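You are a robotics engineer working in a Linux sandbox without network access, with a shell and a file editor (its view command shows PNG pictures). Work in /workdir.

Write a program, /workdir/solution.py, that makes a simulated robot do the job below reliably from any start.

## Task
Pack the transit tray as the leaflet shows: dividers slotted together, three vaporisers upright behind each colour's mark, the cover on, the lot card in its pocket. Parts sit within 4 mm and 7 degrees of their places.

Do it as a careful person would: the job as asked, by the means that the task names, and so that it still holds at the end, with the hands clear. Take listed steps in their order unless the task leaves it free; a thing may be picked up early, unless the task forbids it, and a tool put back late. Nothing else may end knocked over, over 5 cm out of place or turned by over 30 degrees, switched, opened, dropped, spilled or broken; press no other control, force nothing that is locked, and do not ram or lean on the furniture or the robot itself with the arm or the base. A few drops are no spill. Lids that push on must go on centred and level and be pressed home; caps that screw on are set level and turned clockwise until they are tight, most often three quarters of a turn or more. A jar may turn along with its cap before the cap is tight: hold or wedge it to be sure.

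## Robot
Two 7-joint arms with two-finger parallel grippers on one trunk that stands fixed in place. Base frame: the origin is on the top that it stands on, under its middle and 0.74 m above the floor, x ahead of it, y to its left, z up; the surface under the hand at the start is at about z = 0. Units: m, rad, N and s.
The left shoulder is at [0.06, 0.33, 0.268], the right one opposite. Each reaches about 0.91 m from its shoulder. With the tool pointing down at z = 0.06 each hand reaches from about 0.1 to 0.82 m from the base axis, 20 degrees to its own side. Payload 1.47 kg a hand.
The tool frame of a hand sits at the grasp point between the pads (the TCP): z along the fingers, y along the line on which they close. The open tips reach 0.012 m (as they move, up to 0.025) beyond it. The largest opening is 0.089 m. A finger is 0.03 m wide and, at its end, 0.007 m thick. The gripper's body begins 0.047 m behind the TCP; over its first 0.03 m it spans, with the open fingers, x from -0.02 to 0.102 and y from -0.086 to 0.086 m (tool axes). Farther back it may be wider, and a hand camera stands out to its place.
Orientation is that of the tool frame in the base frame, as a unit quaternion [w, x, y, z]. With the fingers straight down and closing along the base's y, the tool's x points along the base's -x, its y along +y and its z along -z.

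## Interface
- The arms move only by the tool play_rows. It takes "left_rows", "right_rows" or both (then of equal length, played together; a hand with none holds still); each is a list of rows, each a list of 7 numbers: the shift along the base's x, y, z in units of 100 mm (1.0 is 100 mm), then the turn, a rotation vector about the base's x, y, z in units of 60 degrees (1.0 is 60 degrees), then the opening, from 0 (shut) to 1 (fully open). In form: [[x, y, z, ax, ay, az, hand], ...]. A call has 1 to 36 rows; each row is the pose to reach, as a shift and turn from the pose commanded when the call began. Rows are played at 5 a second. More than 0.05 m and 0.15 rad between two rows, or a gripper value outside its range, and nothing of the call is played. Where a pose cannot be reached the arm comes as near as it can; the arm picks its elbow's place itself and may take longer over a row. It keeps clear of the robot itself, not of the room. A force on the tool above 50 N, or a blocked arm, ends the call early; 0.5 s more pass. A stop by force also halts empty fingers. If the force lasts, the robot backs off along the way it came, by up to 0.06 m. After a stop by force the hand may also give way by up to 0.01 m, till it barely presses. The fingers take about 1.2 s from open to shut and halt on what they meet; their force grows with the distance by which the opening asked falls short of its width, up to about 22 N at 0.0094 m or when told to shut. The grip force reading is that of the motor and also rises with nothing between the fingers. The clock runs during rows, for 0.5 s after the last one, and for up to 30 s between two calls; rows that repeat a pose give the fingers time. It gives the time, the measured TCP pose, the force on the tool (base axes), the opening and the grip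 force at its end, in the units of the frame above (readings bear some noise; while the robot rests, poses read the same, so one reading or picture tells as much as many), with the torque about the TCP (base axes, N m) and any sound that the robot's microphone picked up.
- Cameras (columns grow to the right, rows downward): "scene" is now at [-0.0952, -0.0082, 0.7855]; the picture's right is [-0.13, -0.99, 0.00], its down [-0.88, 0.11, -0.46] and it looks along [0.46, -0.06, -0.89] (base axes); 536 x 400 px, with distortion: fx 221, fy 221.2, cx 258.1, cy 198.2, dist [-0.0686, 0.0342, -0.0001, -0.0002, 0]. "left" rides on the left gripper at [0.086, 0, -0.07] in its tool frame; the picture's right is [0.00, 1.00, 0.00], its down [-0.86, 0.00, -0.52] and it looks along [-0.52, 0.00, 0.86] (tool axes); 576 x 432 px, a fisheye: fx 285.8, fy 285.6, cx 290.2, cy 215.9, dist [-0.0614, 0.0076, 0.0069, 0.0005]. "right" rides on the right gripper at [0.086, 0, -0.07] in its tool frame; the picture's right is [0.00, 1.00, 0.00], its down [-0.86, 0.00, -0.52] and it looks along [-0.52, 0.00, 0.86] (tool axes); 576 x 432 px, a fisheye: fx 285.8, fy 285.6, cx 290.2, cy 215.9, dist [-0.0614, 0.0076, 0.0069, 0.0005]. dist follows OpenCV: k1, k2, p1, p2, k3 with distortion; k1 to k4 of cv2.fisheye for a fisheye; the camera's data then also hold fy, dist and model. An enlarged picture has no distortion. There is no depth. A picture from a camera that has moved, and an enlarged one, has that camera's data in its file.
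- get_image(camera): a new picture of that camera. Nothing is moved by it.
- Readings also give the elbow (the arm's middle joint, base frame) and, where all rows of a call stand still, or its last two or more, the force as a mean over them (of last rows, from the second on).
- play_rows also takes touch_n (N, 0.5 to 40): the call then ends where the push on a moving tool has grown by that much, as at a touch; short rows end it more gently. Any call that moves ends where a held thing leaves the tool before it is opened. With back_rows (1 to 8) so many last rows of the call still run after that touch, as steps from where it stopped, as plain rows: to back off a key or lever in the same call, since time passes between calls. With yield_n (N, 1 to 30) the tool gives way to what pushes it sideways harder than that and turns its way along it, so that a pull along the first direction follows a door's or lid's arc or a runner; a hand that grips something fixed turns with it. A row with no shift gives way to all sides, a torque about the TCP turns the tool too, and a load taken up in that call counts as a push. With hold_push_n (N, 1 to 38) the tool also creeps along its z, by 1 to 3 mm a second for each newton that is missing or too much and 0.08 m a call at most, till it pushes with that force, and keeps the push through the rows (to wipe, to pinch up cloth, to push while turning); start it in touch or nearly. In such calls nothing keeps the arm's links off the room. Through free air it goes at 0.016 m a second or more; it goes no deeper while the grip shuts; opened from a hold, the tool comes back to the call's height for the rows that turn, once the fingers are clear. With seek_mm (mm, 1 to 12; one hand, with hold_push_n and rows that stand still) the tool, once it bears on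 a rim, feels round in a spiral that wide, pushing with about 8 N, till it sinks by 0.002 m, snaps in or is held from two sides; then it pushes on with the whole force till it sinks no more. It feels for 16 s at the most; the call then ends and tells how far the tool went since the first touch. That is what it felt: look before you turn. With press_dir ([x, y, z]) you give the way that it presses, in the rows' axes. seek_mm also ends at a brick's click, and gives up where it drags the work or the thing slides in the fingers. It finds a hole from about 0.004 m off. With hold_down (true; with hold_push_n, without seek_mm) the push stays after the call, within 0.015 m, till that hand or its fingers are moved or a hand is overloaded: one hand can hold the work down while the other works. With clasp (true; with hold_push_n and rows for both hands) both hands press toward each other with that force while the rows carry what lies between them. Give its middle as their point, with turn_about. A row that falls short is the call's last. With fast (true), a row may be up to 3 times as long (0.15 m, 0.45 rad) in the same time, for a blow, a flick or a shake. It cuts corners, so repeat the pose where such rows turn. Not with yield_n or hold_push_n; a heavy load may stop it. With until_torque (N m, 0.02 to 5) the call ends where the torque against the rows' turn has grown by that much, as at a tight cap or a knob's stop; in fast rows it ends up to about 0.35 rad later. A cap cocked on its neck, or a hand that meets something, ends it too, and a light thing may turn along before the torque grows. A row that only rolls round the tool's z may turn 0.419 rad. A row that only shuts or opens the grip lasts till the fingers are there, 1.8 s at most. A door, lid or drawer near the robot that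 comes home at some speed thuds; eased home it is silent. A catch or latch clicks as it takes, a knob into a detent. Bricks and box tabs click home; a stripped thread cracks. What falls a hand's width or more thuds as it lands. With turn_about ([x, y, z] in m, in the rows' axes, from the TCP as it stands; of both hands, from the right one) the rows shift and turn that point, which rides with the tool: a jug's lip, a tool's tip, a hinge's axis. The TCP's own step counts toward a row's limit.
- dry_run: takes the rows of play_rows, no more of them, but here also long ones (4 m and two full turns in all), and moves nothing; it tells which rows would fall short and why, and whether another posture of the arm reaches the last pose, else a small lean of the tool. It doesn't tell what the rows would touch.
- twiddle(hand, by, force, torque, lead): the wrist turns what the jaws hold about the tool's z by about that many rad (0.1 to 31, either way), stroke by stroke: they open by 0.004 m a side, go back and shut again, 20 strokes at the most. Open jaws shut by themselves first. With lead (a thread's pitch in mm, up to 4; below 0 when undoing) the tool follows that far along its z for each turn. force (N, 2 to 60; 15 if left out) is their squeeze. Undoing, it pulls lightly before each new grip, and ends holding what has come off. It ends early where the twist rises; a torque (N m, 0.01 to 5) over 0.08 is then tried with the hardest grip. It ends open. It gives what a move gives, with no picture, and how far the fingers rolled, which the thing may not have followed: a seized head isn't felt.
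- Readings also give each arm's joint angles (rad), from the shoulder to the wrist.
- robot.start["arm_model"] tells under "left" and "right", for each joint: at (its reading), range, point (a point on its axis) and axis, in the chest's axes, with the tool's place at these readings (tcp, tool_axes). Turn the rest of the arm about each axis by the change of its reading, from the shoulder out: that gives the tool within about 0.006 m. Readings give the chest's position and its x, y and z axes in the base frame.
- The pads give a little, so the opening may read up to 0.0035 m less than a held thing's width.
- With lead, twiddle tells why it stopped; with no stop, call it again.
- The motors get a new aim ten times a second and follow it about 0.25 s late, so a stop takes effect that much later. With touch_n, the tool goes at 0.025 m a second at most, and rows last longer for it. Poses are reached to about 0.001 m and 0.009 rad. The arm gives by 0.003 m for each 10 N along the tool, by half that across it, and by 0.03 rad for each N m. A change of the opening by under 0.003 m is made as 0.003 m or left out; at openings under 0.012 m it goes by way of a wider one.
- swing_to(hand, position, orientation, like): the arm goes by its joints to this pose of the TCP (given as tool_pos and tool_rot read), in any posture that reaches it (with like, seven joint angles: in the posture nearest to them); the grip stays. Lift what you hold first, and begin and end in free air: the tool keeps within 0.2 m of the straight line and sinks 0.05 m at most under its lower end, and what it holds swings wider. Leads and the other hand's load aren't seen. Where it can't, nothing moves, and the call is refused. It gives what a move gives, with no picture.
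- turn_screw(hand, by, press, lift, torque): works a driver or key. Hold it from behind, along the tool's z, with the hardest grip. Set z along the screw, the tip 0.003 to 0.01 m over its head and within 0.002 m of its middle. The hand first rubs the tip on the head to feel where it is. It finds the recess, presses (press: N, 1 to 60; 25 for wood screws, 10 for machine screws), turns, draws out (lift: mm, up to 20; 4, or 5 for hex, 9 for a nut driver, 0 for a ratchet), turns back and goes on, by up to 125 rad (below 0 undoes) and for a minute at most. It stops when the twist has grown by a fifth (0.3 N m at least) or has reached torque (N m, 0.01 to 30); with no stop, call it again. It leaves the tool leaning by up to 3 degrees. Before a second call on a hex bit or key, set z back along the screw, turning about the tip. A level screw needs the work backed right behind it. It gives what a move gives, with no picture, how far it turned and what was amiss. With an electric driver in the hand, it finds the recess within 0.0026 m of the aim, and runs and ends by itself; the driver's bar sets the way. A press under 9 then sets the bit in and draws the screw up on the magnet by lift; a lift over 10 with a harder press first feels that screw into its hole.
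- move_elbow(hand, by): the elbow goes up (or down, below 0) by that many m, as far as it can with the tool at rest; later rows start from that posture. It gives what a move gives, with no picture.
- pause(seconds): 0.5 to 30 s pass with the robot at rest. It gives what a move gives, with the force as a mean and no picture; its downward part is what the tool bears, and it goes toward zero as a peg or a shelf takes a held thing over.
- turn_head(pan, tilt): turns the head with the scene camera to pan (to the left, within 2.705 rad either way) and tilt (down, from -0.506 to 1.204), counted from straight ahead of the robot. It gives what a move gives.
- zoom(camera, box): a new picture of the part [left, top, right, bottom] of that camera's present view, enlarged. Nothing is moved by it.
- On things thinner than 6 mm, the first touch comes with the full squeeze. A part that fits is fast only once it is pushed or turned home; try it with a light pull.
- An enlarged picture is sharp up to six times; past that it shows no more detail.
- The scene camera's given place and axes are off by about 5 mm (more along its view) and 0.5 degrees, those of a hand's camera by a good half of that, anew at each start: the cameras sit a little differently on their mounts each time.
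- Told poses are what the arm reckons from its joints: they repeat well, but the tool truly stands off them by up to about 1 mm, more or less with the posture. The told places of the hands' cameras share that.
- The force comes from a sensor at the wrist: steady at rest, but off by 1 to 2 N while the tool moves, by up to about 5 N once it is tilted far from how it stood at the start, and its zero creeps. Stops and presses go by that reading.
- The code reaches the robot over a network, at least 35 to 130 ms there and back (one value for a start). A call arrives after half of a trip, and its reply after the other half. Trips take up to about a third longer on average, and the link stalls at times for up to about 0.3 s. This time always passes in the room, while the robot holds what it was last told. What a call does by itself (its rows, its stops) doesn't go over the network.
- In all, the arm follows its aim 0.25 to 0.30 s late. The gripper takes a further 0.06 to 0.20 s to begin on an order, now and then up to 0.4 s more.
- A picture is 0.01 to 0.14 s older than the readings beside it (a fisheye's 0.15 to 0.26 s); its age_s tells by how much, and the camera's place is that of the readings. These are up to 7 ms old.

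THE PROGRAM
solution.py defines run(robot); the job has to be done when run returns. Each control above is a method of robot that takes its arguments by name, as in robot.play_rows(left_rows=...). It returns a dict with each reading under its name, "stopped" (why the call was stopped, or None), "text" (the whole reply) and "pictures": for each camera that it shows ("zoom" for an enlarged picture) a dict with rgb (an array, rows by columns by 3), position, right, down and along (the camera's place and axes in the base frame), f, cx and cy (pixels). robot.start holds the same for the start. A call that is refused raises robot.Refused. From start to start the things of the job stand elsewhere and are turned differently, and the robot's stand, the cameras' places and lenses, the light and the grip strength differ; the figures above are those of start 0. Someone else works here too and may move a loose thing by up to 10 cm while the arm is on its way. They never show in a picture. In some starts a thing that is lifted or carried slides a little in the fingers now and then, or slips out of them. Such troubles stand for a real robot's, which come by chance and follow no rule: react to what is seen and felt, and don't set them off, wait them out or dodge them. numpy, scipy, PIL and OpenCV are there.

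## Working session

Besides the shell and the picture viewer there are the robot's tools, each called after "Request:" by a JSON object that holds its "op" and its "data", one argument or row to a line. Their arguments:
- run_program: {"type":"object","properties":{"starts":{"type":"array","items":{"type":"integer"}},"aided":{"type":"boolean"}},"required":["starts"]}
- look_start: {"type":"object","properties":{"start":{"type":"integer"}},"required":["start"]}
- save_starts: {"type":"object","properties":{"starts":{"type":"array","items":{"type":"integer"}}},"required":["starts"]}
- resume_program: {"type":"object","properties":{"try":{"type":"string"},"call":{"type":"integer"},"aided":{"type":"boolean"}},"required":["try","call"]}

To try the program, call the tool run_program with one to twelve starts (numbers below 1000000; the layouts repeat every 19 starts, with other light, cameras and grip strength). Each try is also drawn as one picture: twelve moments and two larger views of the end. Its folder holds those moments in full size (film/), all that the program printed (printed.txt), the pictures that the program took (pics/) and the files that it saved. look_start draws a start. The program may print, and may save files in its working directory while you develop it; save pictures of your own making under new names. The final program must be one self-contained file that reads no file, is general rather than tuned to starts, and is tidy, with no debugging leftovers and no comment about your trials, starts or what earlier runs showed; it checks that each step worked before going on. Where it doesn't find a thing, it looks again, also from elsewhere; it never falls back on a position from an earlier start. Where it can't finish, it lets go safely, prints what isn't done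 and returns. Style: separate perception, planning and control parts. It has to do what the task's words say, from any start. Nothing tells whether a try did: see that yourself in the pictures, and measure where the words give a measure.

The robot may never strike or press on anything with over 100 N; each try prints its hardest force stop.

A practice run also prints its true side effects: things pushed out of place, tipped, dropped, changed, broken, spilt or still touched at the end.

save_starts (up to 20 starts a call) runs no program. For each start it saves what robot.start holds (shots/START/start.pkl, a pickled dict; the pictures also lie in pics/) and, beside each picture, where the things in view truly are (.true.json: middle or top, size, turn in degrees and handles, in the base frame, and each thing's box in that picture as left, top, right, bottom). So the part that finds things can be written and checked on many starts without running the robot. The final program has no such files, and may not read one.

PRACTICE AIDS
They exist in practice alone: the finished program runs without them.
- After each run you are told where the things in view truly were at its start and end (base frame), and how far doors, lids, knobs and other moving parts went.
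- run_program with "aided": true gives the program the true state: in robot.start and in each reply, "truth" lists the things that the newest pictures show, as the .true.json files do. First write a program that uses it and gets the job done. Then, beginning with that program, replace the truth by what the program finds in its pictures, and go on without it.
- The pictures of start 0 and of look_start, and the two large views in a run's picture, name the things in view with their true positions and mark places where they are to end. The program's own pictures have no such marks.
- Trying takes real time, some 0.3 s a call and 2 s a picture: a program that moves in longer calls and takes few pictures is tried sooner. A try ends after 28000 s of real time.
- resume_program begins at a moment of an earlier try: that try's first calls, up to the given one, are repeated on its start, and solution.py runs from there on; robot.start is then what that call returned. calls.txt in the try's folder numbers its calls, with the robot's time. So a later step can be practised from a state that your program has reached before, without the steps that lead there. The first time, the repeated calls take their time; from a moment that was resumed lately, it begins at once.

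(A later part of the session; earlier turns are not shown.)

```bash
cd /workdir && cat src/d_plan.py src/e_arm.py
```

```text
# =============================================================================
# Planning: what is where, and what is to go where
# =============================================================================

CARD_LEAN = np.radians(14.0)    # keeps the hand off the cover while the card goes in


@dataclass(eq=False)
class Part:
    """A part that still stands outside the tray."""
    kind: Kind
    pose: np.ndarray
    colour: str = ""

    def blocks(self, margin=0.0):
        return [b.at(self.pose) for b in bulk(self.kind, margin)]


@dataclass(eq=False)
class Place:
    """A part's place in the frame of the tray.

    The part is let go at the pose release. On its way there it meets a guide
    at each of the heights above that pose that guides lists.
    """
    kind: Kind
    seat: np.ndarray
    release: np.ndarray
    guides: tuple
    colour: str = ""
    filled: bool = False

    def __str__(self):
        return f"{self.colour} {self.kind.name}".strip()


def packing_list(marks):
    """All places, in the order of the leaflet."""
    crest = FLOOR + LONG.height
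    places = []
    for side in (1, -1):
        seat = shift(0, side * PITCH_Y / 2, FLOOR)
        places.append(Place(LONG, seat, seat, (RIM - FLOOR,)))
    for k in (0, -1, 1):
        seat = on_table(k * PITCH_X, 0, np.pi / 2, FLOOR)
        short_by = SHORT.height - SHORT.grip_z + 2.0    # the fingers don't fit between the long ones
        places.append(Place(SHORT, seat, seat @ shift(z=short_by),
                            (crest - FLOOR - short_by, RIM - FLOOR - short_by, 23.0 - short_by)))
    for k, colour in enumerate(marks):
        for row in (0, 1, -1):
            seat = shift((k - 1.5) * PITCH_X, row * PITCH_Y, FLOOR)
            places.append(Place(VAPORISER, seat, seat, (crest - FLOOR, RIM - FLOOR), colour))
    seat = shift(z=LEDGE)
    places.append(Place(COVER, seat, seat, (RIM - LEDGE,)))
    upright = turn(z=np.pi / 2)
    places.append(Place(CARD, shift(POCKET_X, 0, FLOOR) @ upright,
                        shift(POCKET_X - 0.7, 0, 16.0) @ turn(y=CARD_LEAN) @ upright, (POCKET_TOP - 16.0,)))
    return places


class Scene:
    """The tray, its places and the parts that are still outside it."""

    def __init__(self):
        self.tray = None
        self.places = []
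        self.loose = []

    def candidates(self, place):
        """The loose parts that may go to a place next; the rack is emptied from its front."""
        parts = [part for part in self.loose if part.kind is place.kind and part.colour == place.colour]
        return parts if place.kind is VAPORISER else parts[:1]

    def packed(self, *kinds):
        return [place for place in self.places if place.filled and (place.kind in kinds or not kinds)]

    def blocks(self, but=None, margin=0.0):
        """Blocks for all parts but one, whether loose or packed."""
        parts = [part for part in self.loose if part is not but]
        parts += [Part(place.kind, self.tray @ place.seat) for place in self.packed(LONG, SHORT, VAPORISER)
                  if place is not but]
        return [b for part in parts for b in part.blocks(margin)]


# =============================================================================
# Planning: the arms' reach, grasps and paths
# =============================================================================

CARRY_Z = 135.0         # of a carried part's underside
TRAVEL_Z = 300.0        # of the TCP when the arm swings
PILLARS = ((60.0, 330.0, 50.0), (60.0, -330.0, 50.0), (0.0, 0.0, 45.0))     # x, y, radius

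Route = namedtuple("Route", "cost side part hold width lookout grasp release")


class ArmModel:
    """The kinematics of one arm."""

    def __init__(self, start, side):
        model = start["arm_model"][side]
        chest = shift(*1000 * np.array(start["chest position"]))
        chest[:3, :3] = np.transpose(start["chest axes"])
        tool = shift(*1000 * np.array(model["tcp"]))
        tool[:3, :3] = Rotation.from_matrix(np.transpose(model["tool_axes"])).as_matrix()
        self.side, self.tool = side, chest @ tool
        self.rest, self.limits = np.array(model["at"]), np.array(model["range"])
        self.points = moved(chest, 1000 * np.array(model["point"]))
        self.axes = np.array(model["axis"]) @ chest[:3, :3].T
        self.base = self.points[0, :2]

    def forward(self, angles):
        """The tool's pose and the Jacobian."""
        chain, axes, points = np.eye(4), [], []
        for axis, point, angle in zip(self.axes, self.points, angles - self.rest):
            axes.append(chain[:3, :3] @ axis)
            points.append(moved(chain, point))
            chain = chain @ shift(*point) @ turn(*axis * angle) @ shift(*-point)
        pose = chain @ self.tool
        return pose, np.vstack([np.cross(axes, pose[:3, 3] - points).T, np.transpose(axes)])

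    def polar(self, pose):
        """The distance and the bearing of a pose from the arm's base."""
        x, y = pose[:2, 3] - self.base
        return np.hypot(x, y), np.arctan2(y, x)

    def roll(self, pose):
        """The hand's heading against the outward direction; the wrist ends near half a turn."""
        return wrap(heading(pose) - self.polar(pose)[1])

    def posture(self, pose):
        """Joint angles for a pose with the elbow in the arm's upright plane, or None."""
        free, weights = [0, 1, 3, 4, 5, 6], np.array([1, 1, 1, 300, 300, 300]) / 1000
        angles = np.array([self.polar(pose)[1] * self.axes[0, 2], -0.3, 0.0, 2.2, 0.0, 1.3, 0.0])
        angles[6] = rotation_between(self.forward(angles)[0], pose)[2] * self.forward(angles)[1][5, 6]
        for _ in range(30):
            reached, jacobian = self.forward(angles)
            error = weights * np.r_[pose[:3, 3] - reached[:3, 3], rotation_between(reached, pose)]
            if np.linalg.norm(error) < 1e-4:
                angles[6] = wrap(angles[6])
                return angles
            slopes = weights[:, None] * jacobian[:, free]
            change = slopes.T @ np.linalg.solve(slopes @ slopes.T + 1e-4 * np.eye(6), error)
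            angles[free] += change * min(1.0, 0.4 / abs(change).max())
        return None

    def strain(self, pose):
        """A cost that grows as a pose nears the ends of the arm's reach."""
        angles = self.posture(pose)
        if angles is None:
            return np.inf
        room = np.minimum(angles - self.limits[:, 0], self.limits[:, 1] - angles)
        folded = self.limits[3, 1] - angles[3]      # past this the elbow has to swing aside
        if min(room[[0, 1, 4, 5, 6]]) < 0.06:
            return np.inf
        span = pose[:2, 3] - self.base
        post = np.linalg.norm(self.base + span * np.clip(-self.base @ span / (span @ span), 0, 1))
        return (4 * ramp(post, 140.0, 95.0) + 2 * ramp(folded, 0.15, -0.3) + 3 * ramp(angles[3], 1.3, 0.6)
                + ramp(room[6], 0.7, 0.0) * (1 + 3 * ramp(folded, 0.15, -0.1)))

    def path(self, start, end):
        """Poses from one to another that keep off the arm's base and the wrist's end stop."""
        (near, first), (far, last) = self.polar(start), self.polar(end)
        rolled = self.roll(end) - self.roll(start)
        if abs(wrap(heading(end) - heading(start))) < 0.3 and distance(start, end) < 60:
            rolled = wrap(rolled)
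        yaw = last - first + rolled
        lean = rotation_between(turn(z=yaw) @ start, end)
        count = int(max(distance(start, end) / 27, (abs(yaw) + np.linalg.norm(lean)) / 0.09)) + 2
        poses = []
        for t in (1 - np.cos(np.pi * np.arange(1, count + 1) / count)) / 2:
            pose = turn(*lean * t) @ turn(z=yaw * t) @ start
            pose[:3, 3] = (1 - t) * start[:3, 3] + t * end[:3, 3]
            outward = pose[:2, 3] - self.base
            pose[:2, 3] = self.base + outward * max(1.0, min(near, far, 260.0) / np.linalg.norm(outward))
            poses.append(pose)
        return poses


def clearance(pose, opening, obstacles):
    """The least distance of the hand at a pose from some blocks and from the robot's pillars."""
    hand = [b.at(pose) for b in hand_blocks(opening) + WRIST_BLOCKS]
    points = np.vstack([b.lattice(3) for b in hand])
    gaps = [(np.hypot(points[:, 0] - x, points[:, 1] - y) - radius).min() for x, y, radius in PILLARS]
    near = [b for b in obstacles if b.gap(pose[None, :3, 3])[0] < 130]
    if near:
        corners = np.vstack([b.lattice(3) for b in near])
        gaps += [b.gap(points).min() for b in near] + [b.gap(corners).min() for b in hand]
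    return min(gaps)


def grasps(kind):
    """Ways to hold a part, as (cost, width, pose of the tool in the part's frame)."""
    ways = [(0.0, kind.width, 0.0, 0.0)]
    if kind is VAPORISER:
        ways += [(2.5, 22.6, np.pi / 2, 0.0)]
        ways += [(cost + 4 * abs(pitch), width, yaw, pitch) for cost, width, yaw, _ in ways
                 for pitch in (-0.45, -0.25, 0.25, 0.45)]
    for cost, width, yaw, pitch in ways:
        for side in (0.0, np.pi):
            yield cost, width, (shift(z=kind.grip_z + 9 * abs(pitch)) @ turn(z=yaw + side) @ turn(y=pitch)
                                @ shift(z=FINGERTIP) @ POINT_DOWN)


def approach_opening(width):
    return width + (24.0 if width > 6 else 9.0)


def lookout(part, grasp):
    """The pose above a grasp from which the hand camera examines a part."""
    if part.kind is VAPORISER:
        return shift(z=60.0) @ grasp
    if part.kind is COVER:
        return shift(z=100.0) @ grasp
    return shift(*-30.0 * part.pose[:3, 1]) @ shift(z=140.0 - part.kind.grip_z) @ grasp


def lifted(part_pose, hold):
    """The tool's pose when a part has been raised along its own axis to the carrying height."""
    return part_pose @ shift(z=CARRY_Z - part_pose[2, 3]) @ inverse(hold)


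def releases(scene, place):
    """The poses in which a part may be let go: all but the card fit either way round."""
    pose = scene.tray @ place.release
    return [pose] if place.kind is CARD else [pose, pose @ turn(z=np.pi)]


def routes(fees, scene, part, place):
    """The ways to take a part to its place; fees tells what using each arm's model costs."""
    obstacles = scene.blocks(but=part)
    found = []
    for price, width, grip in grasps(part.kind):
        if found and price > min(route.cost for route in found) + 3.0:
            continue
        hold, grasp = inverse(grip), part.pose @ grip
        gap = clearance(grasp, approach_opening(width), obstacles)
        if gap < 0.5:
            continue
        price += 2 * ramp(gap, 12.0, 0.0) * (part.kind is VAPORISER)
        price += ramp(moved(grasp, CAMERA_MOUNT[:3, 3])[0], 480.0, 620.0)      # leaflets stand behind
        for (model, fee), release in itertools.product(fees.items(), releases(scene, place)):
            cost = price + fee
            cost += 3 * ramp(clearance(release @ grip, width, []), 15.0, -5.0)
            cost += 0.1 * abs(model.roll(release @ grip) - model.roll(grasp))
            cost += max(model.strain(grasp), model.strain(lifted(part.pose, hold)))
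            cost += max(model.strain(release @ grip), model.strain(lifted(release, hold)))
            if np.isfinite(cost):
                found.append(Route(cost, model.side, part, hold, width, lookout(part, grasp), grasp,
                                   inverse(scene.tray) @ release))
    return found


def descent(start, end, care):
    """Heights from start down to end, closely spaced round those where a touch is likely."""
    heights, z = [], start
    while z > end + 1e-6:
        slow = any(-3.0 < z - level <= 3.5 + 1e-6 for level in care)
        ahead = [level + 3.5 for level in care if level + 3.5 < z - 1e-6]
        z = max(end, z - 1.2) if slow else max([end, z - 30.0] + ahead)
        heights += [z] * (2 if not slow and z in ahead else 1)
    return heights


def tray_viewpoints(model, scene):
    """Poses round the tray from which to calibrate a hand camera, by quarter turns."""
    obstacles = scene.blocks()
    for quarter in range(4):
        choices = []
        for swing, out in itertools.product((0.0, -0.5, 0.5), (35.0, 0.0, -35.0)):
            yaw = (quarter - 1) * np.pi / 2 + swing
            pose = (scene.tray @ turn(z=yaw) @ shift(out, 0, (200.0, 250.0)[quarter % 2]) @ POINT_DOWN)
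            cost = model.strain(pose) + 5 * ramp(clearance(pose, FULL_OPENING, obstacles), 25.0, 0.0)
            if cost < 5:
                choices.append((cost + abs(swing) + abs(out - 35) / 70, pose))
        yield [pose for _, pose in sorted(choices, key=lambda choice: choice[0])]


# =============================================================================
# Control: one arm
# =============================================================================

class Setback(Exception):
    """A step did not work out as planned."""


class Arm:
    """Moves one arm by absolute poses and takes pictures with its camera."""

    def __init__(self, robot, side):
        self.robot, self.side = robot, side
        self.model = ArmModel(robot.start, side)
        self.reply = robot.start
        self.aim, self.opening = self.pose, min(self.width, FULL_OPENING)
        self.mount, self.calibrated = CAMERA_MOUNT, False
        self.lens = Lens(robot.start["pictures"][side])
        self.bench = bench_colour(robot.start["pictures"][side]["rgb"])

    def reading(self, name):
        return np.array(self.reply[f"{self.side}_{name}"], float)

    @property
    def pose(self):
        pose = shift(*1000 * self.reading("tool_pos"))
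        pose[:3, :3] = Rotation.from_quat(np.roll(self.reading("tool_rot"), -1)).as_matrix()
        return pose

    @property
    def width(self):
        return 1000 * float(self.reading("grip_width"))

    def rows(self, poses):
        """Rows for some poses, counted from the pose that is commanded now."""
        rows, before = [], np.zeros(3)
        for pose in poses:
            spin = rotation_between(self.aim, pose)
            other_way = spin * (1 - 2 * np.pi / max(np.linalg.norm(spin), 1e-9))
            before = min(spin, other_way, key=lambda s: np.linalg.norm(s - before))
            rows.append([*(pose[:3, 3] - self.aim[:3, 3]) / 100, *before / np.radians(60),
                         self.opening / FULL_OPENING])
        return {f"{self.side}_rows": np.array(rows).tolist()}

    def follow(self, poses, touch=None):
        """Plays a path; returns why it was stopped, or None."""
        options = {"touch_n": touch} if touch else {}
        for first in range(0, len(poses), 36):
            stretch = poses[first:first + 36]
            self.reply = self.robot.play_rows(**self.rows(stretch), **options)
            if self.reply["stopped"]:
                self.aim = self.pose
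                return self.reply["stopped"]
            self.aim = stretch[-1]
            if not touch and distance(self.aim, self.pose) > 1.3:
                self.aim = self.pose
        return None

    def move(self, pose):
        """Goes to a pose through free air."""
        stopped = self.follow(self.model.path(self.aim, pose))
        if stopped or distance(self.pose, pose) > 8.0:
            raise Setback(f"the {self.side} arm was held up: {stopped}")

    def lower(self, line, start, end, care, touch):
        """Feels its way down through the poses line(height); returns why it stopped."""
        stopped = self.follow([line(z) for z in descent(start, end, care)], touch)
        if stopped:
            rise = line(1.0)[:3, 3] - line(0.0)[:3, 3]
            self.aim = line((self.pose[:3, 3] - line(0.0)[:3, 3]) @ rise)
        return stopped

    def rise(self, z):
        if self.aim[2, 3] < z - 1.0:
            self.move(shift(z=z - self.aim[2, 3]) @ self.aim)

    def travel(self, pose):
        """Brings the empty hand to a pose over the things; False if it is out of reach."""
        turned = abs(self.model.roll(pose) - self.model.roll(self.aim))
        if distance(self.aim, pose) > 70.0 or turned > 0.5:
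            above = shift(z=max(0.0, TRAVEL_Z - pose[2, 3])) @ pose
            like = self.model.posture(above)
            if like is None:
                return False
            self.rise(TRAVEL_Z)
            try:
                self.reply = self.robot.swing_to(
                    hand=self.side, position=(above[:3, 3] / 1000).tolist(),
                    orientation=np.roll(Rotation.from_matrix(above[:3, :3]).as_quat(), 1).tolist(),
                    like=np.clip(like, *self.model.limits.T).tolist())
            except self.robot.Refused:
                return False
            self.aim = above
            if self.reply["stopped"] or distance(above, self.pose) > 3.0:
                self.aim = self.pose
                return False
        if distance(self.aim, pose) < 0.5 and np.linalg.norm(rotation_between(self.aim, pose)) < 0.005:
            return True
        if not self.reaches([pose]):
            return False
        self.move(pose)
        return True

    def reaches(self, poses):
        """Whether the arm, from its present posture, can go through some poses in turn."""
        rows = []
        for start, end in zip([self.aim] + poses, poses):
            rows += self.model.path(start, end)[::-1][::5][::-1]
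        return "every row is in reach" in self.robot.dry_run(**self.rows(rows[:36]))["text"]

    def grip(self, opening):
        self.opening = opening
        self.reply = self.robot.play_rows(**self.rows([self.aim] * 2))

    def look(self, points=None, lowest=400):
        """A wide view, or one that is enlarged on those of some points above a pixel row."""
        self.reply = self.robot.pause(seconds=0.5)
        if points is None:
            picture = self.robot.get_image(camera=self.side)["pictures"][self.side]
            self.bench = bench_colour(picture["rgb"])
        else:
            pixels = self.lens.project(moved(inverse(self.pose @ self.mount), points))
            pixels[:, 1] = np.minimum(pixels[:, 1], lowest)
            low, high = pixels.min(0) - 5, pixels.max(0) + 5
            half = np.clip((high - low).max() / 2, 48, self.lens.size[1] / 2)
            middle = np.clip((low + high) / 2, half, self.lens.size - half)
            box = np.rint([*middle - half, *middle + half]).astype(int).tolist()
            picture = self.robot.zoom(camera=self.side, box=box)["pictures"]["zoom"]
        axes = Rotation.from_matrix(np.transpose([picture[k] for k in ("right", "down", "along")]))
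        tool = self.pose
        tool[:3, :3] = axes.as_matrix() @ CAMERA_MOUNT[:3, :3].T
        return View(picture, tool, self.width, self.mount, self.bench)
```

```bash
cd /workdir && cat src/f_job.py src/z_dev.py; cat ed.py resume.py dev.py h2.py
```

```text
# =============================================================================
# Control: the job
# =============================================================================

SURVEY = {"right": ((400, -420), (270, -420), (250, -160), (400, -160)),
          "left": ((400, 60), (250, 60), (270, 280), (400, 280))}
SURVEY_Z = 340.0
PARKED = {"left": shift(260, 680, 360) @ POINT_DOWN, "right": shift(260, -680, 360) @ POINT_DOWN}
ATTEMPTS = 4                    # for each part
TOUCH = {LONG.name: 10.0, SHORT.name: 10.0, VAPORISER.name: 6.0, COVER.name: 10.0, CARD.name: 3.0}
DITHER = ((0, 0), (0, 0), (0.6, 0.4), (-0.6, -0.4), (1.1, -0.4), (-1.1, 0.4), (0, 0.9), (0, -0.9))

Load = namedtuple("Load", "arm route")


class Packer:
    def __init__(self, robot):
        self.arms = {side: Arm(robot, side) for side in ("left", "right")}
        self.scene = Scene()
        self.busy = None
        self.load = None

    def note(self, *words):
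        pass

    # ---- Taking turns and looking round

    def use(self, side):
        """The arm of that side, with the other one out of its way."""
        for other in self.arms.values():
            if other.side != side and distance(other.aim, PARKED[other.side]) > 20:
                other.rise(SURVEY_Z)
                if not other.travel(PARKED[other.side]):
                    raise Setback(f"the {other.side} arm can't get out of the way")
        self.busy = side
        return self.arms[side]

    def survey(self):
        """Looks over the bench with both hand cameras and lists what stands where."""
        views = []
        for side, spots in SURVEY.items():
            arm = self.use(side)
            arm.rise(SURVEY_Z)
            arm.grip(FULL_OPENING)
            views += [arm.look() for x, y in spots if arm.travel(shift(x, y, SURVEY_Z) @ POINT_DOWN)]
        plan, scene = Plan(views), self.scene
        tray = spot_tray(plan)[1]
        if scene.tray is None or distance(tray, scene.tray) > 12.0:
            scene.tray = tray
        scene.loose = []
        first = len(scene.packed(LONG, SHORT))
        rack = spot_rack(plan, first)[1]
        for k, kind in list(enumerate(RACK_ORDER))[first:]:
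            scene.loose.append(Part(kind, rack @ shift(0, k * RACK_PITCH, RACK_FLOOR)))
        if not scene.packed(COVER):
            scene.loose.append(Part(COVER, spot_cover(plan)[1]))
        for colour in COLOURS:
            missing = 3 - sum(place.colour == colour for place in scene.packed())
            fits = find_vaporisers(views, plan, colour, scene.tray)
            scene.loose += [Part(VAPORISER, fit.pose, colour) for fit in fits[:missing]]
        self.note("survey", views)

    def calibrate(self, arm):
        """Finds how a hand camera sits, from views of the tray; returns those views."""
        scene, views, poses = self.scene, [], []
        clutter = scene.blocks(margin=2.0)
        arm.grip(FULL_OPENING)
        for choices in tray_viewpoints(arm.model, scene):
            if any(arm.travel(pose) for pose in choices[:3]):
                views.append(arm.look(TRAY_BLOCK.at(scene.tray).lattice()))
                poses.append(fit_standing(views[-1], TRAY, scene.tray, clutter, 16.0, lift=12.0).pose)
        if len(views) < 3:
            raise Setback("the tray can't be seen from enough sides")
        mount, fit = fit_mount(views, poses, TRAY, clutter)
        self.note("calibrate", arm, mount, views, fit)
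        if fit.quality < 0.45:
            raise Setback("the tray was not seen clearly")
        scene.tray, arm.mount, arm.calibrated = fit.pose, mount, True
        return views

    def read_tray(self):
        """Calibrates the better placed arm on the tray and reads the colour marks."""
        side = min(self.arms, key=lambda s: abs(self.arms[s].model.polar(self.scene.tray)[0] - 400))
        views = self.calibrate(self.use(side))
        facing = min(views, key=lambda view: moved(inverse(self.scene.tray), view.eye)[1])
        facing.camera = facing.tool @ self.arms[side].mount
        marks, clearness = read_marks(facing, self.scene.tray)
        self.note("marks", marks, clearness)
        if clearness < 0.3:
            raise Setback("the colour marks can't be read")
        self.scene.places = packing_list(marks)

    # ---- Picking up

    def approach(self, parts, place):
        """Brings a hand over one of some parts, in a posture from which it can take it to its place."""
        scene = self.scene
        fees = {arm.model: 0.5 * (side != self.busy) + 1.0 * (not arm.calibrated)
                for side, arm in self.arms.items()}
        options = [route for part in parts for route in routes(fees, scene, part, place)]
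        for route in sorted(options, key=lambda route: route.cost)[:12]:
            arm = self.use(route.side)
            if not arm.calibrated:
                self.calibrate(arm)
            release = scene.tray @ route.release
            if arm.travel(route.lookout) and arm.reaches(
                    [route.grasp, lifted(route.part.pose, route.hold), lifted(release, route.hold),
                     release @ inverse(route.hold)]):
                self.note("route", route)
                return arm, route
            self.note("refused", route)
        raise Setback("no arm can take it to its place" if parts else "it can't be found")

    def examine(self, arm, part):
        """Measures the pose of the part under the hand."""
        kind = part.kind
        view = arm.look(np.vstack([b.lattice() for b in part.blocks(12.0)]))
        swing = (0.4, 0.1) if kind is VAPORISER else (0.1, 0.025)
        fit = fit_standing(view, kind.shape, part.pose, self.scene.blocks(but=part), 11.0, *swing)
        self.note("examine", view, part, fit)
        if fit.quality < 0.55:
            raise Setback("it is not where it was")
        return fit.pose

    def pick(self, place):
        """Grips a part for a place and lifts it."""
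        parts = self.scene.candidates(place)
        for _ in range(3):
            arm, route = self.approach(parts, place)
            if abs(arm.opening - approach_opening(route.width)) > 1.0:
                arm.grip(approach_opening(route.width))
            part, expected = route.part, route.part.pose
            part.pose, parts = self.examine(arm, part), [part]
            if abs(wrap(heading(part.pose) - heading(expected))) < 0.25:
                break
        grasp, kind = part.pose @ inverse(route.hold), part.kind
        depth = kind.height - kind.grip_z
        arm.move(shift(z=max(depth + 12.0, 125.0 - kind.grip_z)) @ grasp)
        if arm.lower(lambda z: shift(z=z) @ grasp, arm.aim[2, 3] - grasp[2, 3], 0.0, (depth,), 4.0):
            raise Setback("the fingers met something above it")
        arm.grip(0.0)
        self.note("gripped", arm.width, arm.reading("grasp_force"), arm.reading("force"))
        if not -1.0 < arm.width - route.width < 2.0:
            arm.grip(approach_opening(route.width))
            raise Setback("the fingers missed it")
        self.scene.loose.remove(part)
        self.load = Load(arm, route)
        arm.move(lifted(part.pose, route.hold))

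    # ---- Putting in

    def sight(self, arm, kind, hold):
        """Measures, in one picture, the held part and the tray under it; returns the hold."""
        scene = self.scene
        held = [b.at(arm.pose @ hold) for b in bulk(kind)]
        view = arm.look(np.vstack([b.lattice() for b in held + [TRAY_BLOCK.at(scene.tray)]]), 300)
        part = fit_held(view, kind.shape, hold)
        if kind is COVER:
            shape, clutter = LOAD, [bulk(COVER, 1.0)[1].at(view.tool @ part.pose)]
        else:
            shape = TRAY
            clutter = scene.blocks(margin=1.5) + [b.at(view.tool @ part.pose) for b in bulk(kind, 0.7)]
        tray = fit_standing(view, shape, scene.tray, clutter, 4.0, 0.03, 0.015)
        if tray.quality < 0.5 and kind is not COVER:
            tray = fit_standing(view, shape, scene.tray, clutter, 14.0)
        self.note("sight", view, kind, hold, part, tray, clutter, shape)
        if part.quality < 0.3:
            raise Setback("it does not sit in the fingers as it should")
        if tray.quality < (0.3 if kind is COVER else 0.4):
            raise Setback("the tray is not where it was")
        if kind is not COVER or distance(tray.pose, scene.tray) > 2.5:
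            scene.tray = tray.pose
        return part.pose

    def insert(self, place):
        """Lowers the held part into its place, and tries anew where it catches."""
        (arm, route), scene, kind = self.load, self.scene, place.kind
        arm.move(lifted(scene.tray @ route.release, route.hold))
        hold = self.sight(arm, kind, route.hold)
        height, poised = CARRY_Z - route.release[2, 3], place.guides[0] + 8.0
        overshoot = 0.0 if kind in (SHORT, CARD) else 2.5
        for attempt, (dx, dy) in enumerate(DITHER):
            def line(z):
                return scene.tray @ route.release @ shift(dx, dy, z) @ inverse(hold)

            arm.move(line(height))
            if attempt or kind in (LONG, SHORT):
                if height > poised and arm.lower(line, height, poised, (), TOUCH[kind.name]):
                    raise Setback("something is in its way")
                height, hold = poised, self.sight(arm, kind, hold)
                arm.move(line(height))
            stopped = arm.lower(line, height, -overshoot, place.guides + (0.0,), TOUCH[kind.name])
            left = (inverse(line(0.0) @ hold) @ arm.pose @ hold)[2, 3]
            self.note("lowered", bool(stopped), left, arm.reading("force"), arm.width, "dither", dx, dy)
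            if left < 2.5:
                return
            height = max(poised, left + 8.0)
            arm.move(line(height))
        raise Setback("it does not go in")

    def let_go(self):
        (arm, route), self.load = self.load, None
        arm.grip(route.width + 6.0)
        away = arm.aim @ route.hold
        arm.move(away @ shift(z=max(50.0, 140.0 + FINGERTIP - arm.aim[2, 3])) @ inverse(route.hold))

    def put_back(self):
        """Sets the held part down where it was taken from."""
        arm, route = self.load

        def line(z):
            return route.part.pose @ shift(z=z) @ inverse(route.hold)

        height = CARRY_Z - route.part.pose[2, 3]
        arm.rise(line(height)[2, 3])
        arm.move(line(height))
        arm.lower(line, height, -2.0, (14.0, 0.0), 4.0)
        self.let_go()

    def press(self, arm, pose, force):
        """Presses down with shut fingers, whose tips should come to rest at a pose."""
        tool = pose @ shift(z=FINGERTIP) @ POINT_DOWN
        arm.grip(0.0)
        arm.move(shift(z=arm.aim[2, 3] - tool[2, 3]) @ tool)
        start = arm.aim[2, 3] - tool[2, 3]
        stopped = arm.lower(lambda z: shift(z=z) @ tool, start, -4.0, (12.0, 6.0, 0.0), force)
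        left = arm.pose[2, 3] - tool[2, 3]
        self.note("pressed", bool(stopped), left, arm.reading("force"))
        arm.rise(tool[2, 3] + start)
        return left

    def right_card(self, arm):
        """Tips the leaning card upright with the side of the shut fingers and presses it home."""
        def fingers(edge, z):
            return self.scene.tray @ shift(edge + 16.0, 0, z + FINGERTIP) @ POINT_DOWN

        top = FLOOR + CARD.height
        arm.grip(0.0)
        if not arm.travel(fingers(POCKET_X + 22.0, 135.0)):
            raise Setback("the card is out of reach")
        self.note("card", arm.look(block((90, 125), 40, (0, 70)).at(self.scene.tray).lattice()), [])
        arm.lower(lambda z: fingers(POCKET_X + 22.0, z), 135.0, top + 3.0, (), 4.0)
        stopped = arm.follow([fingers(edge, top + 3.0) for edge in np.linspace(POCKET_X + 21, POCKET_X + 2.5, 14)], 4.0)
        self.note("tipped", bool(stopped), arm.reading("force"))
        arm.rise(top + 25.0 + FINGERTIP)
        self.press(arm, self.scene.tray @ shift(POCKET_X + 12.0, 0, top), 5.0)
        arm.rise(140.0 + FINGERTIP)

    def confirm(self, arm, place):
        scene = self.scene
        seat = scene.tray @ place.seat
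        view = arm.look(np.vstack([b.at(seat).lattice() for b in bulk(place.kind, 10.0)]))
        clutter = scene.blocks(but=place, margin=1.0) + [b.at(scene.tray) for b in TRAY.solids]
        fit = fit_standing(view, place.kind.shape, seat, clutter, 3.0, 0.03, 0.03)
        self.note("confirm", view, place, fit, clutter)

    def transfer(self, place):
        """Takes a part to its place and checks that it sits there."""
        self.pick(place)
        arm, route = self.load
        self.insert(place)
        self.let_go()
        if place.kind is SHORT:
            top = self.scene.tray @ route.release @ inverse(place.release) @ place.seat @ shift(z=SHORT.height)
            if abs(wrap(heading(top) - heading(arm.aim))) > np.pi / 2:
                top = top @ turn(z=np.pi)
            self.press(arm, top, 10.0)
        if place.kind is CARD:
            self.right_card(arm)
        self.confirm(arm, place)
        place.filled = True

    # ---- The job, step by step

    def free_hands(self):
        """Puts back what is held and lifts the hands over the things."""
        if self.load and self.load.arm.width > self.load.route.width - 1.0:
            self.put_back()
        self.load = None
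        for arm in self.arms.values():
            arm.rise(SURVEY_Z)

    def persist(self, what, step, surveyed=True):
        """Carries out a step; after a setback it looks the bench over and tries again."""
        for _ in range(ATTEMPTS):
            try:
                if not surveyed:
                    self.free_hands()
                    self.survey()
                step()
                return True
            except Setback as setback:
                print(f"{what}: {setback}")
                self.note("SETBACK", str(setback))
                surveyed = False
        return False

    def work(self):
        if self.persist("tray", self.read_tray, surveyed=False):
            self.fill()
        self.free_hands()

    def fill(self):
        for place in self.scene.places:
            if not place.filled:
                self.note("start", place)
                if not self.persist(place, lambda: self.transfer(place)):
                    print("not done:", place)
                    return


def run(robot):
    Packer(robot).work()


# ---------------- development recorder (not part of the final program)
import pickle as _pk, time as _tm, traceback as _tb, base64 as _b64
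np.set_printoptions(precision=1, suppress=True, linewidth=200)
_LOG = open("log.txt", "w")
_REC = []
_ST = {"calls": 0, "t": 0.0, "pic": 0}
def _p(*a): print(f"[{_ST['calls']:4d} {_ST['t']:6.1f}]", *a, file=_LOG, flush=True)
def _xyt(p): return np.r_[p[:2, 3], np.degrees(heading(p))]
def _tw(p): return np.r_[p[:3, 3], np.degrees(rotation_between(np.eye(4), p))]
def _over(view, items, text):
    im = np.clip(view.rgb[:, :, ::-1] * 1.15, 0, 255).astype(np.uint8)
    for shape, pose, clutter in items:
        pts, px, nr, scale = visible_edges(view, shape, inverse(view.camera) @ pose, view.hand + list(clutter))
        if not len(px): continue
        off, _ = nearest_edges(view, px, nr, max(1.8, 0.6 * np.median(scale)))
        for (u, v), o, s in zip(px, off, scale):
            cv2.circle(im, (int(u * 16), int(v * 16)), 14, (0, 255, 0) if abs(o) < max(0.7, 0.35 * s) else (0, 0, 255), -1, cv2.LINE_AA, 4)
    cv2.putText(im, f"{_ST['calls']} {text}", (3, 14), 0, 0.5, (0, 255, 255), 1)
    cv2.imwrite(f"o{_ST['calls']:04d}_{text.split()[0]}{len(_REC)}.jpg", im)
def _rec(tag, view, **kw):
    _REC.append(dict(tag=tag, call=_ST["calls"], pic=view.meta, tool=view.tool, camera=view.camera, opening=view.opening, bench=view.bench, **kw))
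_oldinit = View.__init__
def _vinit(self, picture, tool, opening, mount, bench):
    _oldinit(self, picture, tool, opening, mount, bench)
    self.meta = dict(picture, rgb=cv2.imencode(".png", picture["rgb"])[1].tobytes()); self.opening = opening
View.__init__ = _vinit
def _state(P):
    return dict(tray=P.scene.tray, busy=P.busy, loose=[(p.kind.name, p.pose, p.colour) for p in P.scene.loose],
                marks=[p.colour for p in P.scene.places if p.colour][::3], filled=[p.filled for p in P.scene.places],
                arms={s: dict(mount=a.mount, calibrated=a.calibrated, aim=a.aim, opening=a.opening, bench=a.bench) for s, a in P.arms.items()})
def _note(self, what, *a):
    if what == "calibrate":
        arm, mount, views, fit = a
        _p(what, arm.side, len(views), "mount", _tw(inverse(CAMERA_MOUNT) @ mount), "tray", _xyt(fit.pose), "q %.2f" % fit.quality)
        for v in views:
            v.camera = v.tool @ mount; _rec("cal", v, state=_state(self)); _over(v, [(TRAY, fit.pose, self.scene.blocks(margin=2))], "cal")
    elif what == "examine":
        view, part, fit = a
        _p(what, part.colour, part.kind.name, _xyt(fit.pose), "moved", _xyt(fit.pose) - _xyt(part.pose), "q %.2f" % fit.quality)
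        _rec(what, view, kind=part.kind.name, colour=part.colour, guess=part.pose, fit=tuple(fit), state=_state(self))
        _over(view, [(part.kind.shape, fit.pose, self.scene.blocks(but=part))], "examine %.2f" % fit.quality)
    elif what == "sight":
        view, kind, hold, part, tray, clutter, shape = a
        _p(what, "hold", _tw(inverse(hold) @ part.pose), "q %.2f" % part.quality, "tray", _xyt(inverse(self.scene.tray) @ tray.pose), "q %.2f" % tray.quality)
        _rec(what, view, kind=kind.name, hold=hold, part=tuple(part), tray=tuple(tray), state=_state(self))
        _over(view, [(kind.shape, view.tool @ part.pose, []), (shape, tray.pose, clutter)], "sight %.2f %.2f" % (part.quality, tray.quality))
    elif what == "confirm":
        view, place, fit, clutter = a
        _p(what, _xyt(inverse(self.scene.tray @ place.seat) @ fit.pose), "q %.2f" % fit.quality)
        _rec(what, view, place=self.scene.places.index(place), fit=tuple(fit), state=_state(self))
        _over(view, [(place.kind.shape, fit.pose, clutter)], "confirm %.2f" % fit.quality)
    elif what == "survey":
        _p(what, len(a[0]), "tray", _xyt(self.scene.tray), " ".join("%s(%.0f,%.0f)" % ((p.colour or p.kind.name)[0], *p.pose[:2, 3]) for p in self.scene.loose))
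        for v in a[0]: _rec(what, v, state=_state(self))
    elif what == "start":
        _p("=====", a[0]); _REC.append(dict(tag="state", call=_ST["calls"], state=_state(self)))
    elif what in ("refused", "route"):
        r = a[0]; _p(what, r.side, "cost %.1f" % r.cost, "w", r.width, "grasp", _xyt(r.grasp), "tilt %.0f" % np.degrees(np.arccos(-r.grasp[2, 2])), _ST.get("dry", "")[:200] if what == "refused" else "")
    elif a and isinstance(a[0], View):
        _rec(what, a[0], state=_state(self)); _over(a[0], a[1], what); _p(what, *a[2:])
    else:
        _p(what, *[("%.1f" % x if isinstance(x, float) else x) for x in a])
Packer.note = _note
class _Spy:
    def __init__(s, r): s._r = r; s.start = r.start; s.Refused = r.Refused
    def __getattr__(s, n):
        f = getattr(s._r, n)
        def g(**k):
            try: o = f(**k)
            except s._r.Refused as e:
                _ST["dry"] = str(e); _p("REFUSED", n, str(e)[:200]); raise
            _ST["calls"] += 1; _ST["t"] = o.get("time_s", _ST["t"])
            if n == "dry_run": _ST["dry"] = o["text"]
            if o.get("stopped") and "as much as was asked" not in str(o["stopped"]): _p("STOP", n, o["stopped"])
            if n != "dry_run" and ("sound" in o["text"].lower() or "heard" in o["text"].lower()): _p("SOUND", [l for l in o["text"].split("\n") if "sound" in l.lower() or "heard" in l.lower()])
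            return o
        return g
def _resume(robot):
    st, first, call = _pk.loads(_b64.b64decode(RESUME))
    _ST["calls"] = call
    _REC.append(dict(tag="first", start={**first, "pictures": {k: dict(v) for k, v in first["pictures"].items()}}))
    for side in ("left", "right"): first["pictures"][side]["rgb"] = np.zeros((432, 576, 3), np.uint8)
    robot.start = {**first, **{k: v for k, v in robot.start.items() if k != "pictures"}, "arm_model": first["arm_model"]}
    P = Packer(robot); K = {k.name: k for k in (LONG, SHORT, CARD, VAPORISER, COVER)}
    P.scene.tray, P.busy = np.array(st["tray"]), st["busy"]
    P.scene.loose = [Part(K[n], np.array(p), c) for n, p, c in st["loose"]]; P.scene.places = packing_list(st["marks"])
    for p, f in zip(P.scene.places, st["filled"]): p.filled = f
    for side, d in st["arms"].items():
        for k, v in d.items(): setattr(P.arms[side], k, np.array(v) if isinstance(v, list) else v)
    RESUME_HOOK(P)
def _snap(P, name, point, half=45):
    """zoomed head camera picture round a point"""
    robot = P.arms["left"].robot
    if "scene" not in _ST: _ST["scene"] = robot.get_image(camera="scene")["pictures"]["scene"]
    p = _ST["scene"]; d = np.array(point) / 1e3 - p["position"]
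    u, v = p["cx"] + p["f"] * (d @ p["right"]) / (d @ p["along"]), p["cy"] + p["f"] * (d @ p["down"]) / (d @ p["along"])
    im = robot.zoom(camera="scene", box=[int(u - half), int(v - half * .75), int(u + half), int(v + half * .75)])["pictures"]["zoom"]["rgb"]
    cv2.imwrite(f"x{_ST['calls']:04d}_{name}.jpg", im[:, :, ::-1])
def RESUME_HOOK(P): P.fill()
RESUME = ""
_run = run
def run(robot):
    t0 = _tm.time()
    if not RESUME: _REC.append(dict(tag="first", start={**robot.start, "pictures": {k: dict(v, rgb=None) for k, v in robot.start["pictures"].items()}}))
    try:
        if RESUME: _resume(_Spy(robot))
        else: _run(_Spy(robot))
    except Exception:
        _p(_tb.format_exc()); print(_tb.format_exc().strip().split("\n")[-1])
    _p("end; real %.0f s" % (_tm.time() - t0))
    _pk.dump(_REC, open("rec.pkl", "wb"))
def sub(p,a,b):
    s=open(p).read(); assert s.count(a)==1,(p,a,s.count(a)); open(p,'w').write(s.replace(a,b))
def between(p,a,b,new):
    s=open(p).read(); i=s.index(a); j=s.index(b,i) if b else len(s); open(p,'w').write(s[:i]+new+s[j:])
A,B,C,D,E,F,Z=['/workdir/src/'+n for in_ in [0] for n in 'a_head.py b_shapes.py c_see.py d_plan.py e_arm.py f_job.py z_dev.py'.split()]
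"""usage: resume.py RUN (pK | CALL) [hook.py] -> builds solution.py to resume at place K or at a call"""
import sys,pickle,base64,subprocess,numpy as np,os
run,k=sys.argv[1],sys.argv[2];R=pickle.load(open(f'runs/{run}/rec.pkl','rb'))
first=[r for r in R if r['tag']=='first'][0]['start']
if k[0]=='p': r=[r for r in R if r['tag']=='state' and sum(r['state']['filled'])==int(k[1:])][0];call=r['call']
else:
    call=int(k);r=[r for r in R if 'state' in r and r['call']<=call][-1]
    for d in r['state']['arms'].values(): d.pop('aim')
def plain(x):
    if isinstance(x,dict): return {a:plain(b) for a,b in x.items()}
    if isinstance(x,(list,tuple)): return [plain(a) for a in x]
    return x.tolist() if isinstance(x,(np.ndarray,np.generic)) else x
subprocess.run('./build.sh');s=open('solution.py').read()
s=s.replace('RESUME = ""','RESUME = "%s"'%base64.b64encode(pickle.dumps((plain(r['state']),plain(first),call))).decode())
if len(sys.argv)>3: s+='\n'+open(sys.argv[3]).read()
open('solution.py','w').write(s);print('resume at call',call)
import glob,pickle,sys,time,types,json,os
import numpy as np,cv2,mont
src=''.join(open(f).read() for f in sorted(glob.glob('/workdir/src/[a-y]_*.py')))
open('/workdir/core.py','w').write(src)
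from core import *
np.set_printoptions(precision=2,suppress=True,linewidth=200)
def tool_of(pic,pos):
    C=np.eye(4);C[:3,:3]=Rotation.from_matrix(np.c_[pic['right'],pic['down'],pic['along']]).as_matrix()
    T=C@inverse(CAMERA_MOUNT);T[:3,3]=np.array(pos)*1e3;return T
def survey_views(s):
    return [View(p,tool_of(p,st[c+'_tool_pos']),st[c+'_grip_width']*1e3,CAMERA_MOUNT,bench_colour(p['rgb'])) for c,p,st in pickle.load(open(f'/workdir/runs/006_start{s}/log.pkl','rb'))]
def xyt(p): return np.r_[p[:2,3],np.degrees(heading(p))]
def overlay(view,items,sc=1.0,gain=1.2,text=''):
    im=cv2.resize(np.clip(view.rgb[:,:,::-1]*float(gain),0,255).astype(np.uint8),None,fx=sc,fy=sc,interpolation=cv2.INTER_CUBIC)
    for shape,pose,clutter in items:
        pts,px,nr,scale=visible_edges(view,shape,inverse(view.camera)@pose,view.hand+list(clutter))
        if not len(px): continue
        off,_=nearest_edges(view,px,nr,max(1.8,0.6*np.median(scale)))
        for (u,v),o,s in zip((px+0.5)*sc-0.5,off,scale):
            cv2.circle(im,(int(u*16),int(v*16)),16,(0,255,0) if abs(o)<max(0.7,0.35*s) else (0,0,255),-1,cv2.LINE_AA,4)
    cv2.putText(im,text,(3,14),0,0.5,(0,255,255),1)
    return im

KINDS={k.name:k for k in(LONG,SHORT,CARD,VAPORISER,COVER)}
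def recs(run,tag=None): return [r for r in pickle.load(open(f'/workdir/runs/{run}/rec.pkl','rb')) if tag is None or r['tag'] in tag.split(',')]
def rview(r,mount=None):
    p=dict(r['pic'],rgb=cv2.imdecode(np.frombuffer(r['pic']['rgb'],np.uint8),1))
    return View(p,r['tool'],r['opening'],inverse(r['tool'])@r['camera'] if mount is None else mount,r['bench'])
def rscene(r):
    st=r['state'];sc=Scene();sc.tray=st['tray'];sc.loose=[Part(KINDS[n],p,c) for n,p,c in st['loose']]
    if st['marks']:
        sc.places=packing_list(st['marks'])
        for p,f in zip(sc.places,st['filled']): p.filled=f
    return sc
def tw(p): return np.r_[p[:3,3],np.degrees(rotation_between(np.eye(4),p))]
def RESUME_HOOK(P):
    arm=P.arms['right'];sc=P.scene;c=sc.tray[:3,3]+(0,0,30)
    part=sc.loose[0];part.pose=P.examine(arm,part)
    grip=shift(z=18+FINGERTIP)@POINT_DOWN
    if abs(wrap(heading(part.pose@grip)-heading(arm.aim)))>1.5: grip=turn(z=np.pi)@grip
    hold=inverse(grip);grasp=part.pose@grip
    arm.move(shift(z=50)@grasp);arm.move(grasp);arm.grip(0.);_p('grip',arm.width,arm.reading('grasp_force'))
    arm.move(shift(z=70)@grasp)
    rel=sc.tray@shift(0,PITCH_Y/2,0)
    if abs(wrap(heading(rel@grip)-heading(arm.aim)))>1.5: rel=rel@turn(z=np.pi)
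    def at(x,y,z,p=0.): return rel@shift(x,y,z)@turn(y=p)@grip
    def log(t): arm.reply=arm.robot.pause(seconds=0.5);_p(t,(inverse(rel)@arm.pose@hold)[:3,3],arm.reading('force'),arm.reading('wrist_torque')*100)
    arm.move(at(0,0,74));arm.move(at(-2.5,0,RIM+3));log('above')
    cv2.imwrite('x_hand0.jpg',arm.look().rgb[:,:,::-1])
    for z in (1,0,-1,-2,-3,-4,-6,-8):
        arm.follow([at(-2.5,0,RIM+z)]);log('catch %d'%z)
    _snap(P,'caught',c)
    cv2.imwrite('x_hand1.jpg',arm.look().rgb[:,:,::-1])
    arm.move(at(-2.5,0,RIM+22));y=-7
    arm.move(at(0,y,RIM+22));arm.move(at(0,y,RIM+12))
    for z in (9,7,5,3,2,1,0,-1,-2,-3):
        arm.follow([at(0,y,RIM+z)]);log('level %d'%z)
    _snap(P,'level',c)
    arm.move(at(0,y,RIM+8));p=np.radians(2.2)
    arm.move(at(-1.5,0,RIM+8,p));log('tilted')
    z=RIM+0.8-87.9*p
    arm.move(at(-1.5,0,z,p));log('toe in')
    arm.follow([at(x,0,z,p) for x in(-.5,.5,1.5,1.5)]);log('slid')
    arm.follow([at(1.5+.4*t,0,z-87.9*p*t,p*(1-t)) for t in(.25,.5,.75,1,1)]);log('heel in')
    _snap(P,'heel',c)
    s=arm.follow([at(1.6,0,z) for z in np.linspace(RIM-10,FLOOR-2,12)],10.);log('down %s'%bool(s))
    arm.grip(9.);arm.rise(150)
    _snap(P,'done',c)
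```

```bash
cd /workdir && grep -h "REFUSED" runs/010_*/log.txt | cut -c1-260 | sort -k4 | uniq -f3 -c | head -20; grep -n "left the tool" runs/010_*/log.txt runs/00[789]_*/log.txt | cut -c1-120; grep -B12 -A3 REFUSED runs/010_start20/log.txt | cut -c1-200 | head -50; cat build.sh truth.py | head -60
```

```text
     21 [  30   49.4] REFUSED swing_to it found no way there; nothing moved
runs/010_start19/log.txt:8:[  67  109.8] STOP play_rows stopped in row 5 (right hand): the held thing left the tool; the
runs/010_start19/log.txt:9:[  67  109.8] SETBACK the right arm was held up: stopped in row 5 (right hand): the held thin
runs/010_start19/log.txt:79:[ 341  653.1] STOP play_rows stopped in row 5 (right hand): the held thing left the tool; th
runs/010_start19/log.txt:80:[ 341  653.1] SETBACK the right arm was held up: stopped in row 5 (right hand): the held thi
runs/010_start20/log.txt:16:[  91  143.7] STOP play_rows stopped in row 5 (left hand): the held thing left the tool; the
runs/010_start20/log.txt:17:[  91  143.7] SETBACK the left arm was held up: stopped in row 5 (left hand): the held thing
runs/010_start20/log.txt:22:[ 131  211.9] STOP play_rows stopped in row 5 (left hand): the held thing left the tool; the
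runs/010_start20/log.txt:23:[ 131  211.9] SETBACK the left arm was held up: stopped in row 5 (left hand): the held thing
runs/010_start21/log.txt:16:[  91  149.9] STOP play_rows stopped in row 5 (left hand): the held thing left the tool; the
runs/010_start21/log.txt:17:[  91  149.9] SETBACK the left arm was held up: stopped in row 5 (left hand): the held thing
runs/010_start21/log.txt:71:[ 285  495.2] STOP play_rows stopped in row 6 (left hand): the held thing left the tool; the
runs/010_start21/log.txt:72:[ 285  495.2] SETBACK the left arm was held up: stopped in row 6 (left hand): the held thing
runs/010_start26/log.txt:16:[  92  166.5] STOP play_rows stopped in row 7 (left hand): the held thing left the tool; the
runs/010_start26/log.txt:17:[  92  166.5] SETBACK the left arm was held up: stopped in row 7 (left hand): the held thing
runs/010_start36/log.txt:42:[ 170  269.4] STOP play_rows stopped in row 13 (right hand): the held thing left the tool; t
runs/010_start36/log.txt:43:[ 170  269.4] SETBACK the right arm was held up: stopped in row 13 (right hand): the held th
[  79  127.1] ===== long divider
[  84  132.2] route left cost 0.0 w 2.6 grasp [359.  -68.7 -92. ] tilt 0 
[  87  134.3] examine  long divider [355.8 -70.6 -89.8] moved [-3.2 -1.9  2.2] q 0.92
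[  90  142.3] gripped 2.3 24.9 [0.5 0.3 0.3]
[  91  143.7] STOP play_rows stopped in row 5 (left hand): the held thing left the tool; the commanded pose is now the measured one
[  91  143.7] SETBACK the left arm was held up: stopped in row 5 (left hand): the held thing left the tool; the commanded pose is now the measured one
[ 120  181.2] survey 8 tray [ 228.5  -47.5 -100.9] l(357,-66) s(381,-67) s(405,-68) s(429,-68) l(453,-69) c(242,-312) p(310,175) p(402,272) p(84,122) o(140,168) o(433,102) o(202,99) w(303,118) w(392,2
[ 124  198.1] route left cost 0.0 w 2.6 grasp [357.  -65.8 -92. ] tilt 0 
[ 127  202.2] examine  long divider [355.4 -70.3 -89.8] moved [-1.6 -4.5  2.2] q 0.90
[ 130  210.4] gripped 2.3 25.4 [-0.4  0.   0. ]
[ 131  211.9] STOP play_rows stopped in row 5 (left hand): the held thing left the tool; the commanded pose is now the measured one
[ 131  211.9] SETBACK the left arm was held up: stopped in row 5 (left hand): the held thing left the tool; the commanded pose is now the measured one
[ 132  213.9] REFUSED swing_to it found no way there; nothing moved
[ 132  213.9] SETBACK the left arm can't get out of the way
[ 160  248.0] survey 8 tray [ 228.5  -47.5 -100.9] l(357,-69) s(381,-68) s(405,-68) s(429,-67) l(453,-66) c(242,-312) p(310,175) p(402,272) p(84,122) o(140,168) o(433,102) o(202,99) w(303,118) w(233,1
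[ 164  266.4] route left cost 0.0 w 2.6 grasp [357.  -69.2 -88. ] tilt 0 
#!/bin/bash
cd /workdir && cat src/[a-y]_*.py src/z_dev.py > solution.py && python3 -c "import ast;ast.parse(open('solution.py').read())" && wc -l solution.py
import json,glob
def truth(s):
    T={}
    for f in glob.glob(f'/workdir/shots/{s}/pics/*.true.json'):
        for t in json.load(open(f))['things']: T[(t['name'],tuple(t.get('centre',t.get('top',()))))]=t
    return list(T.values())
```

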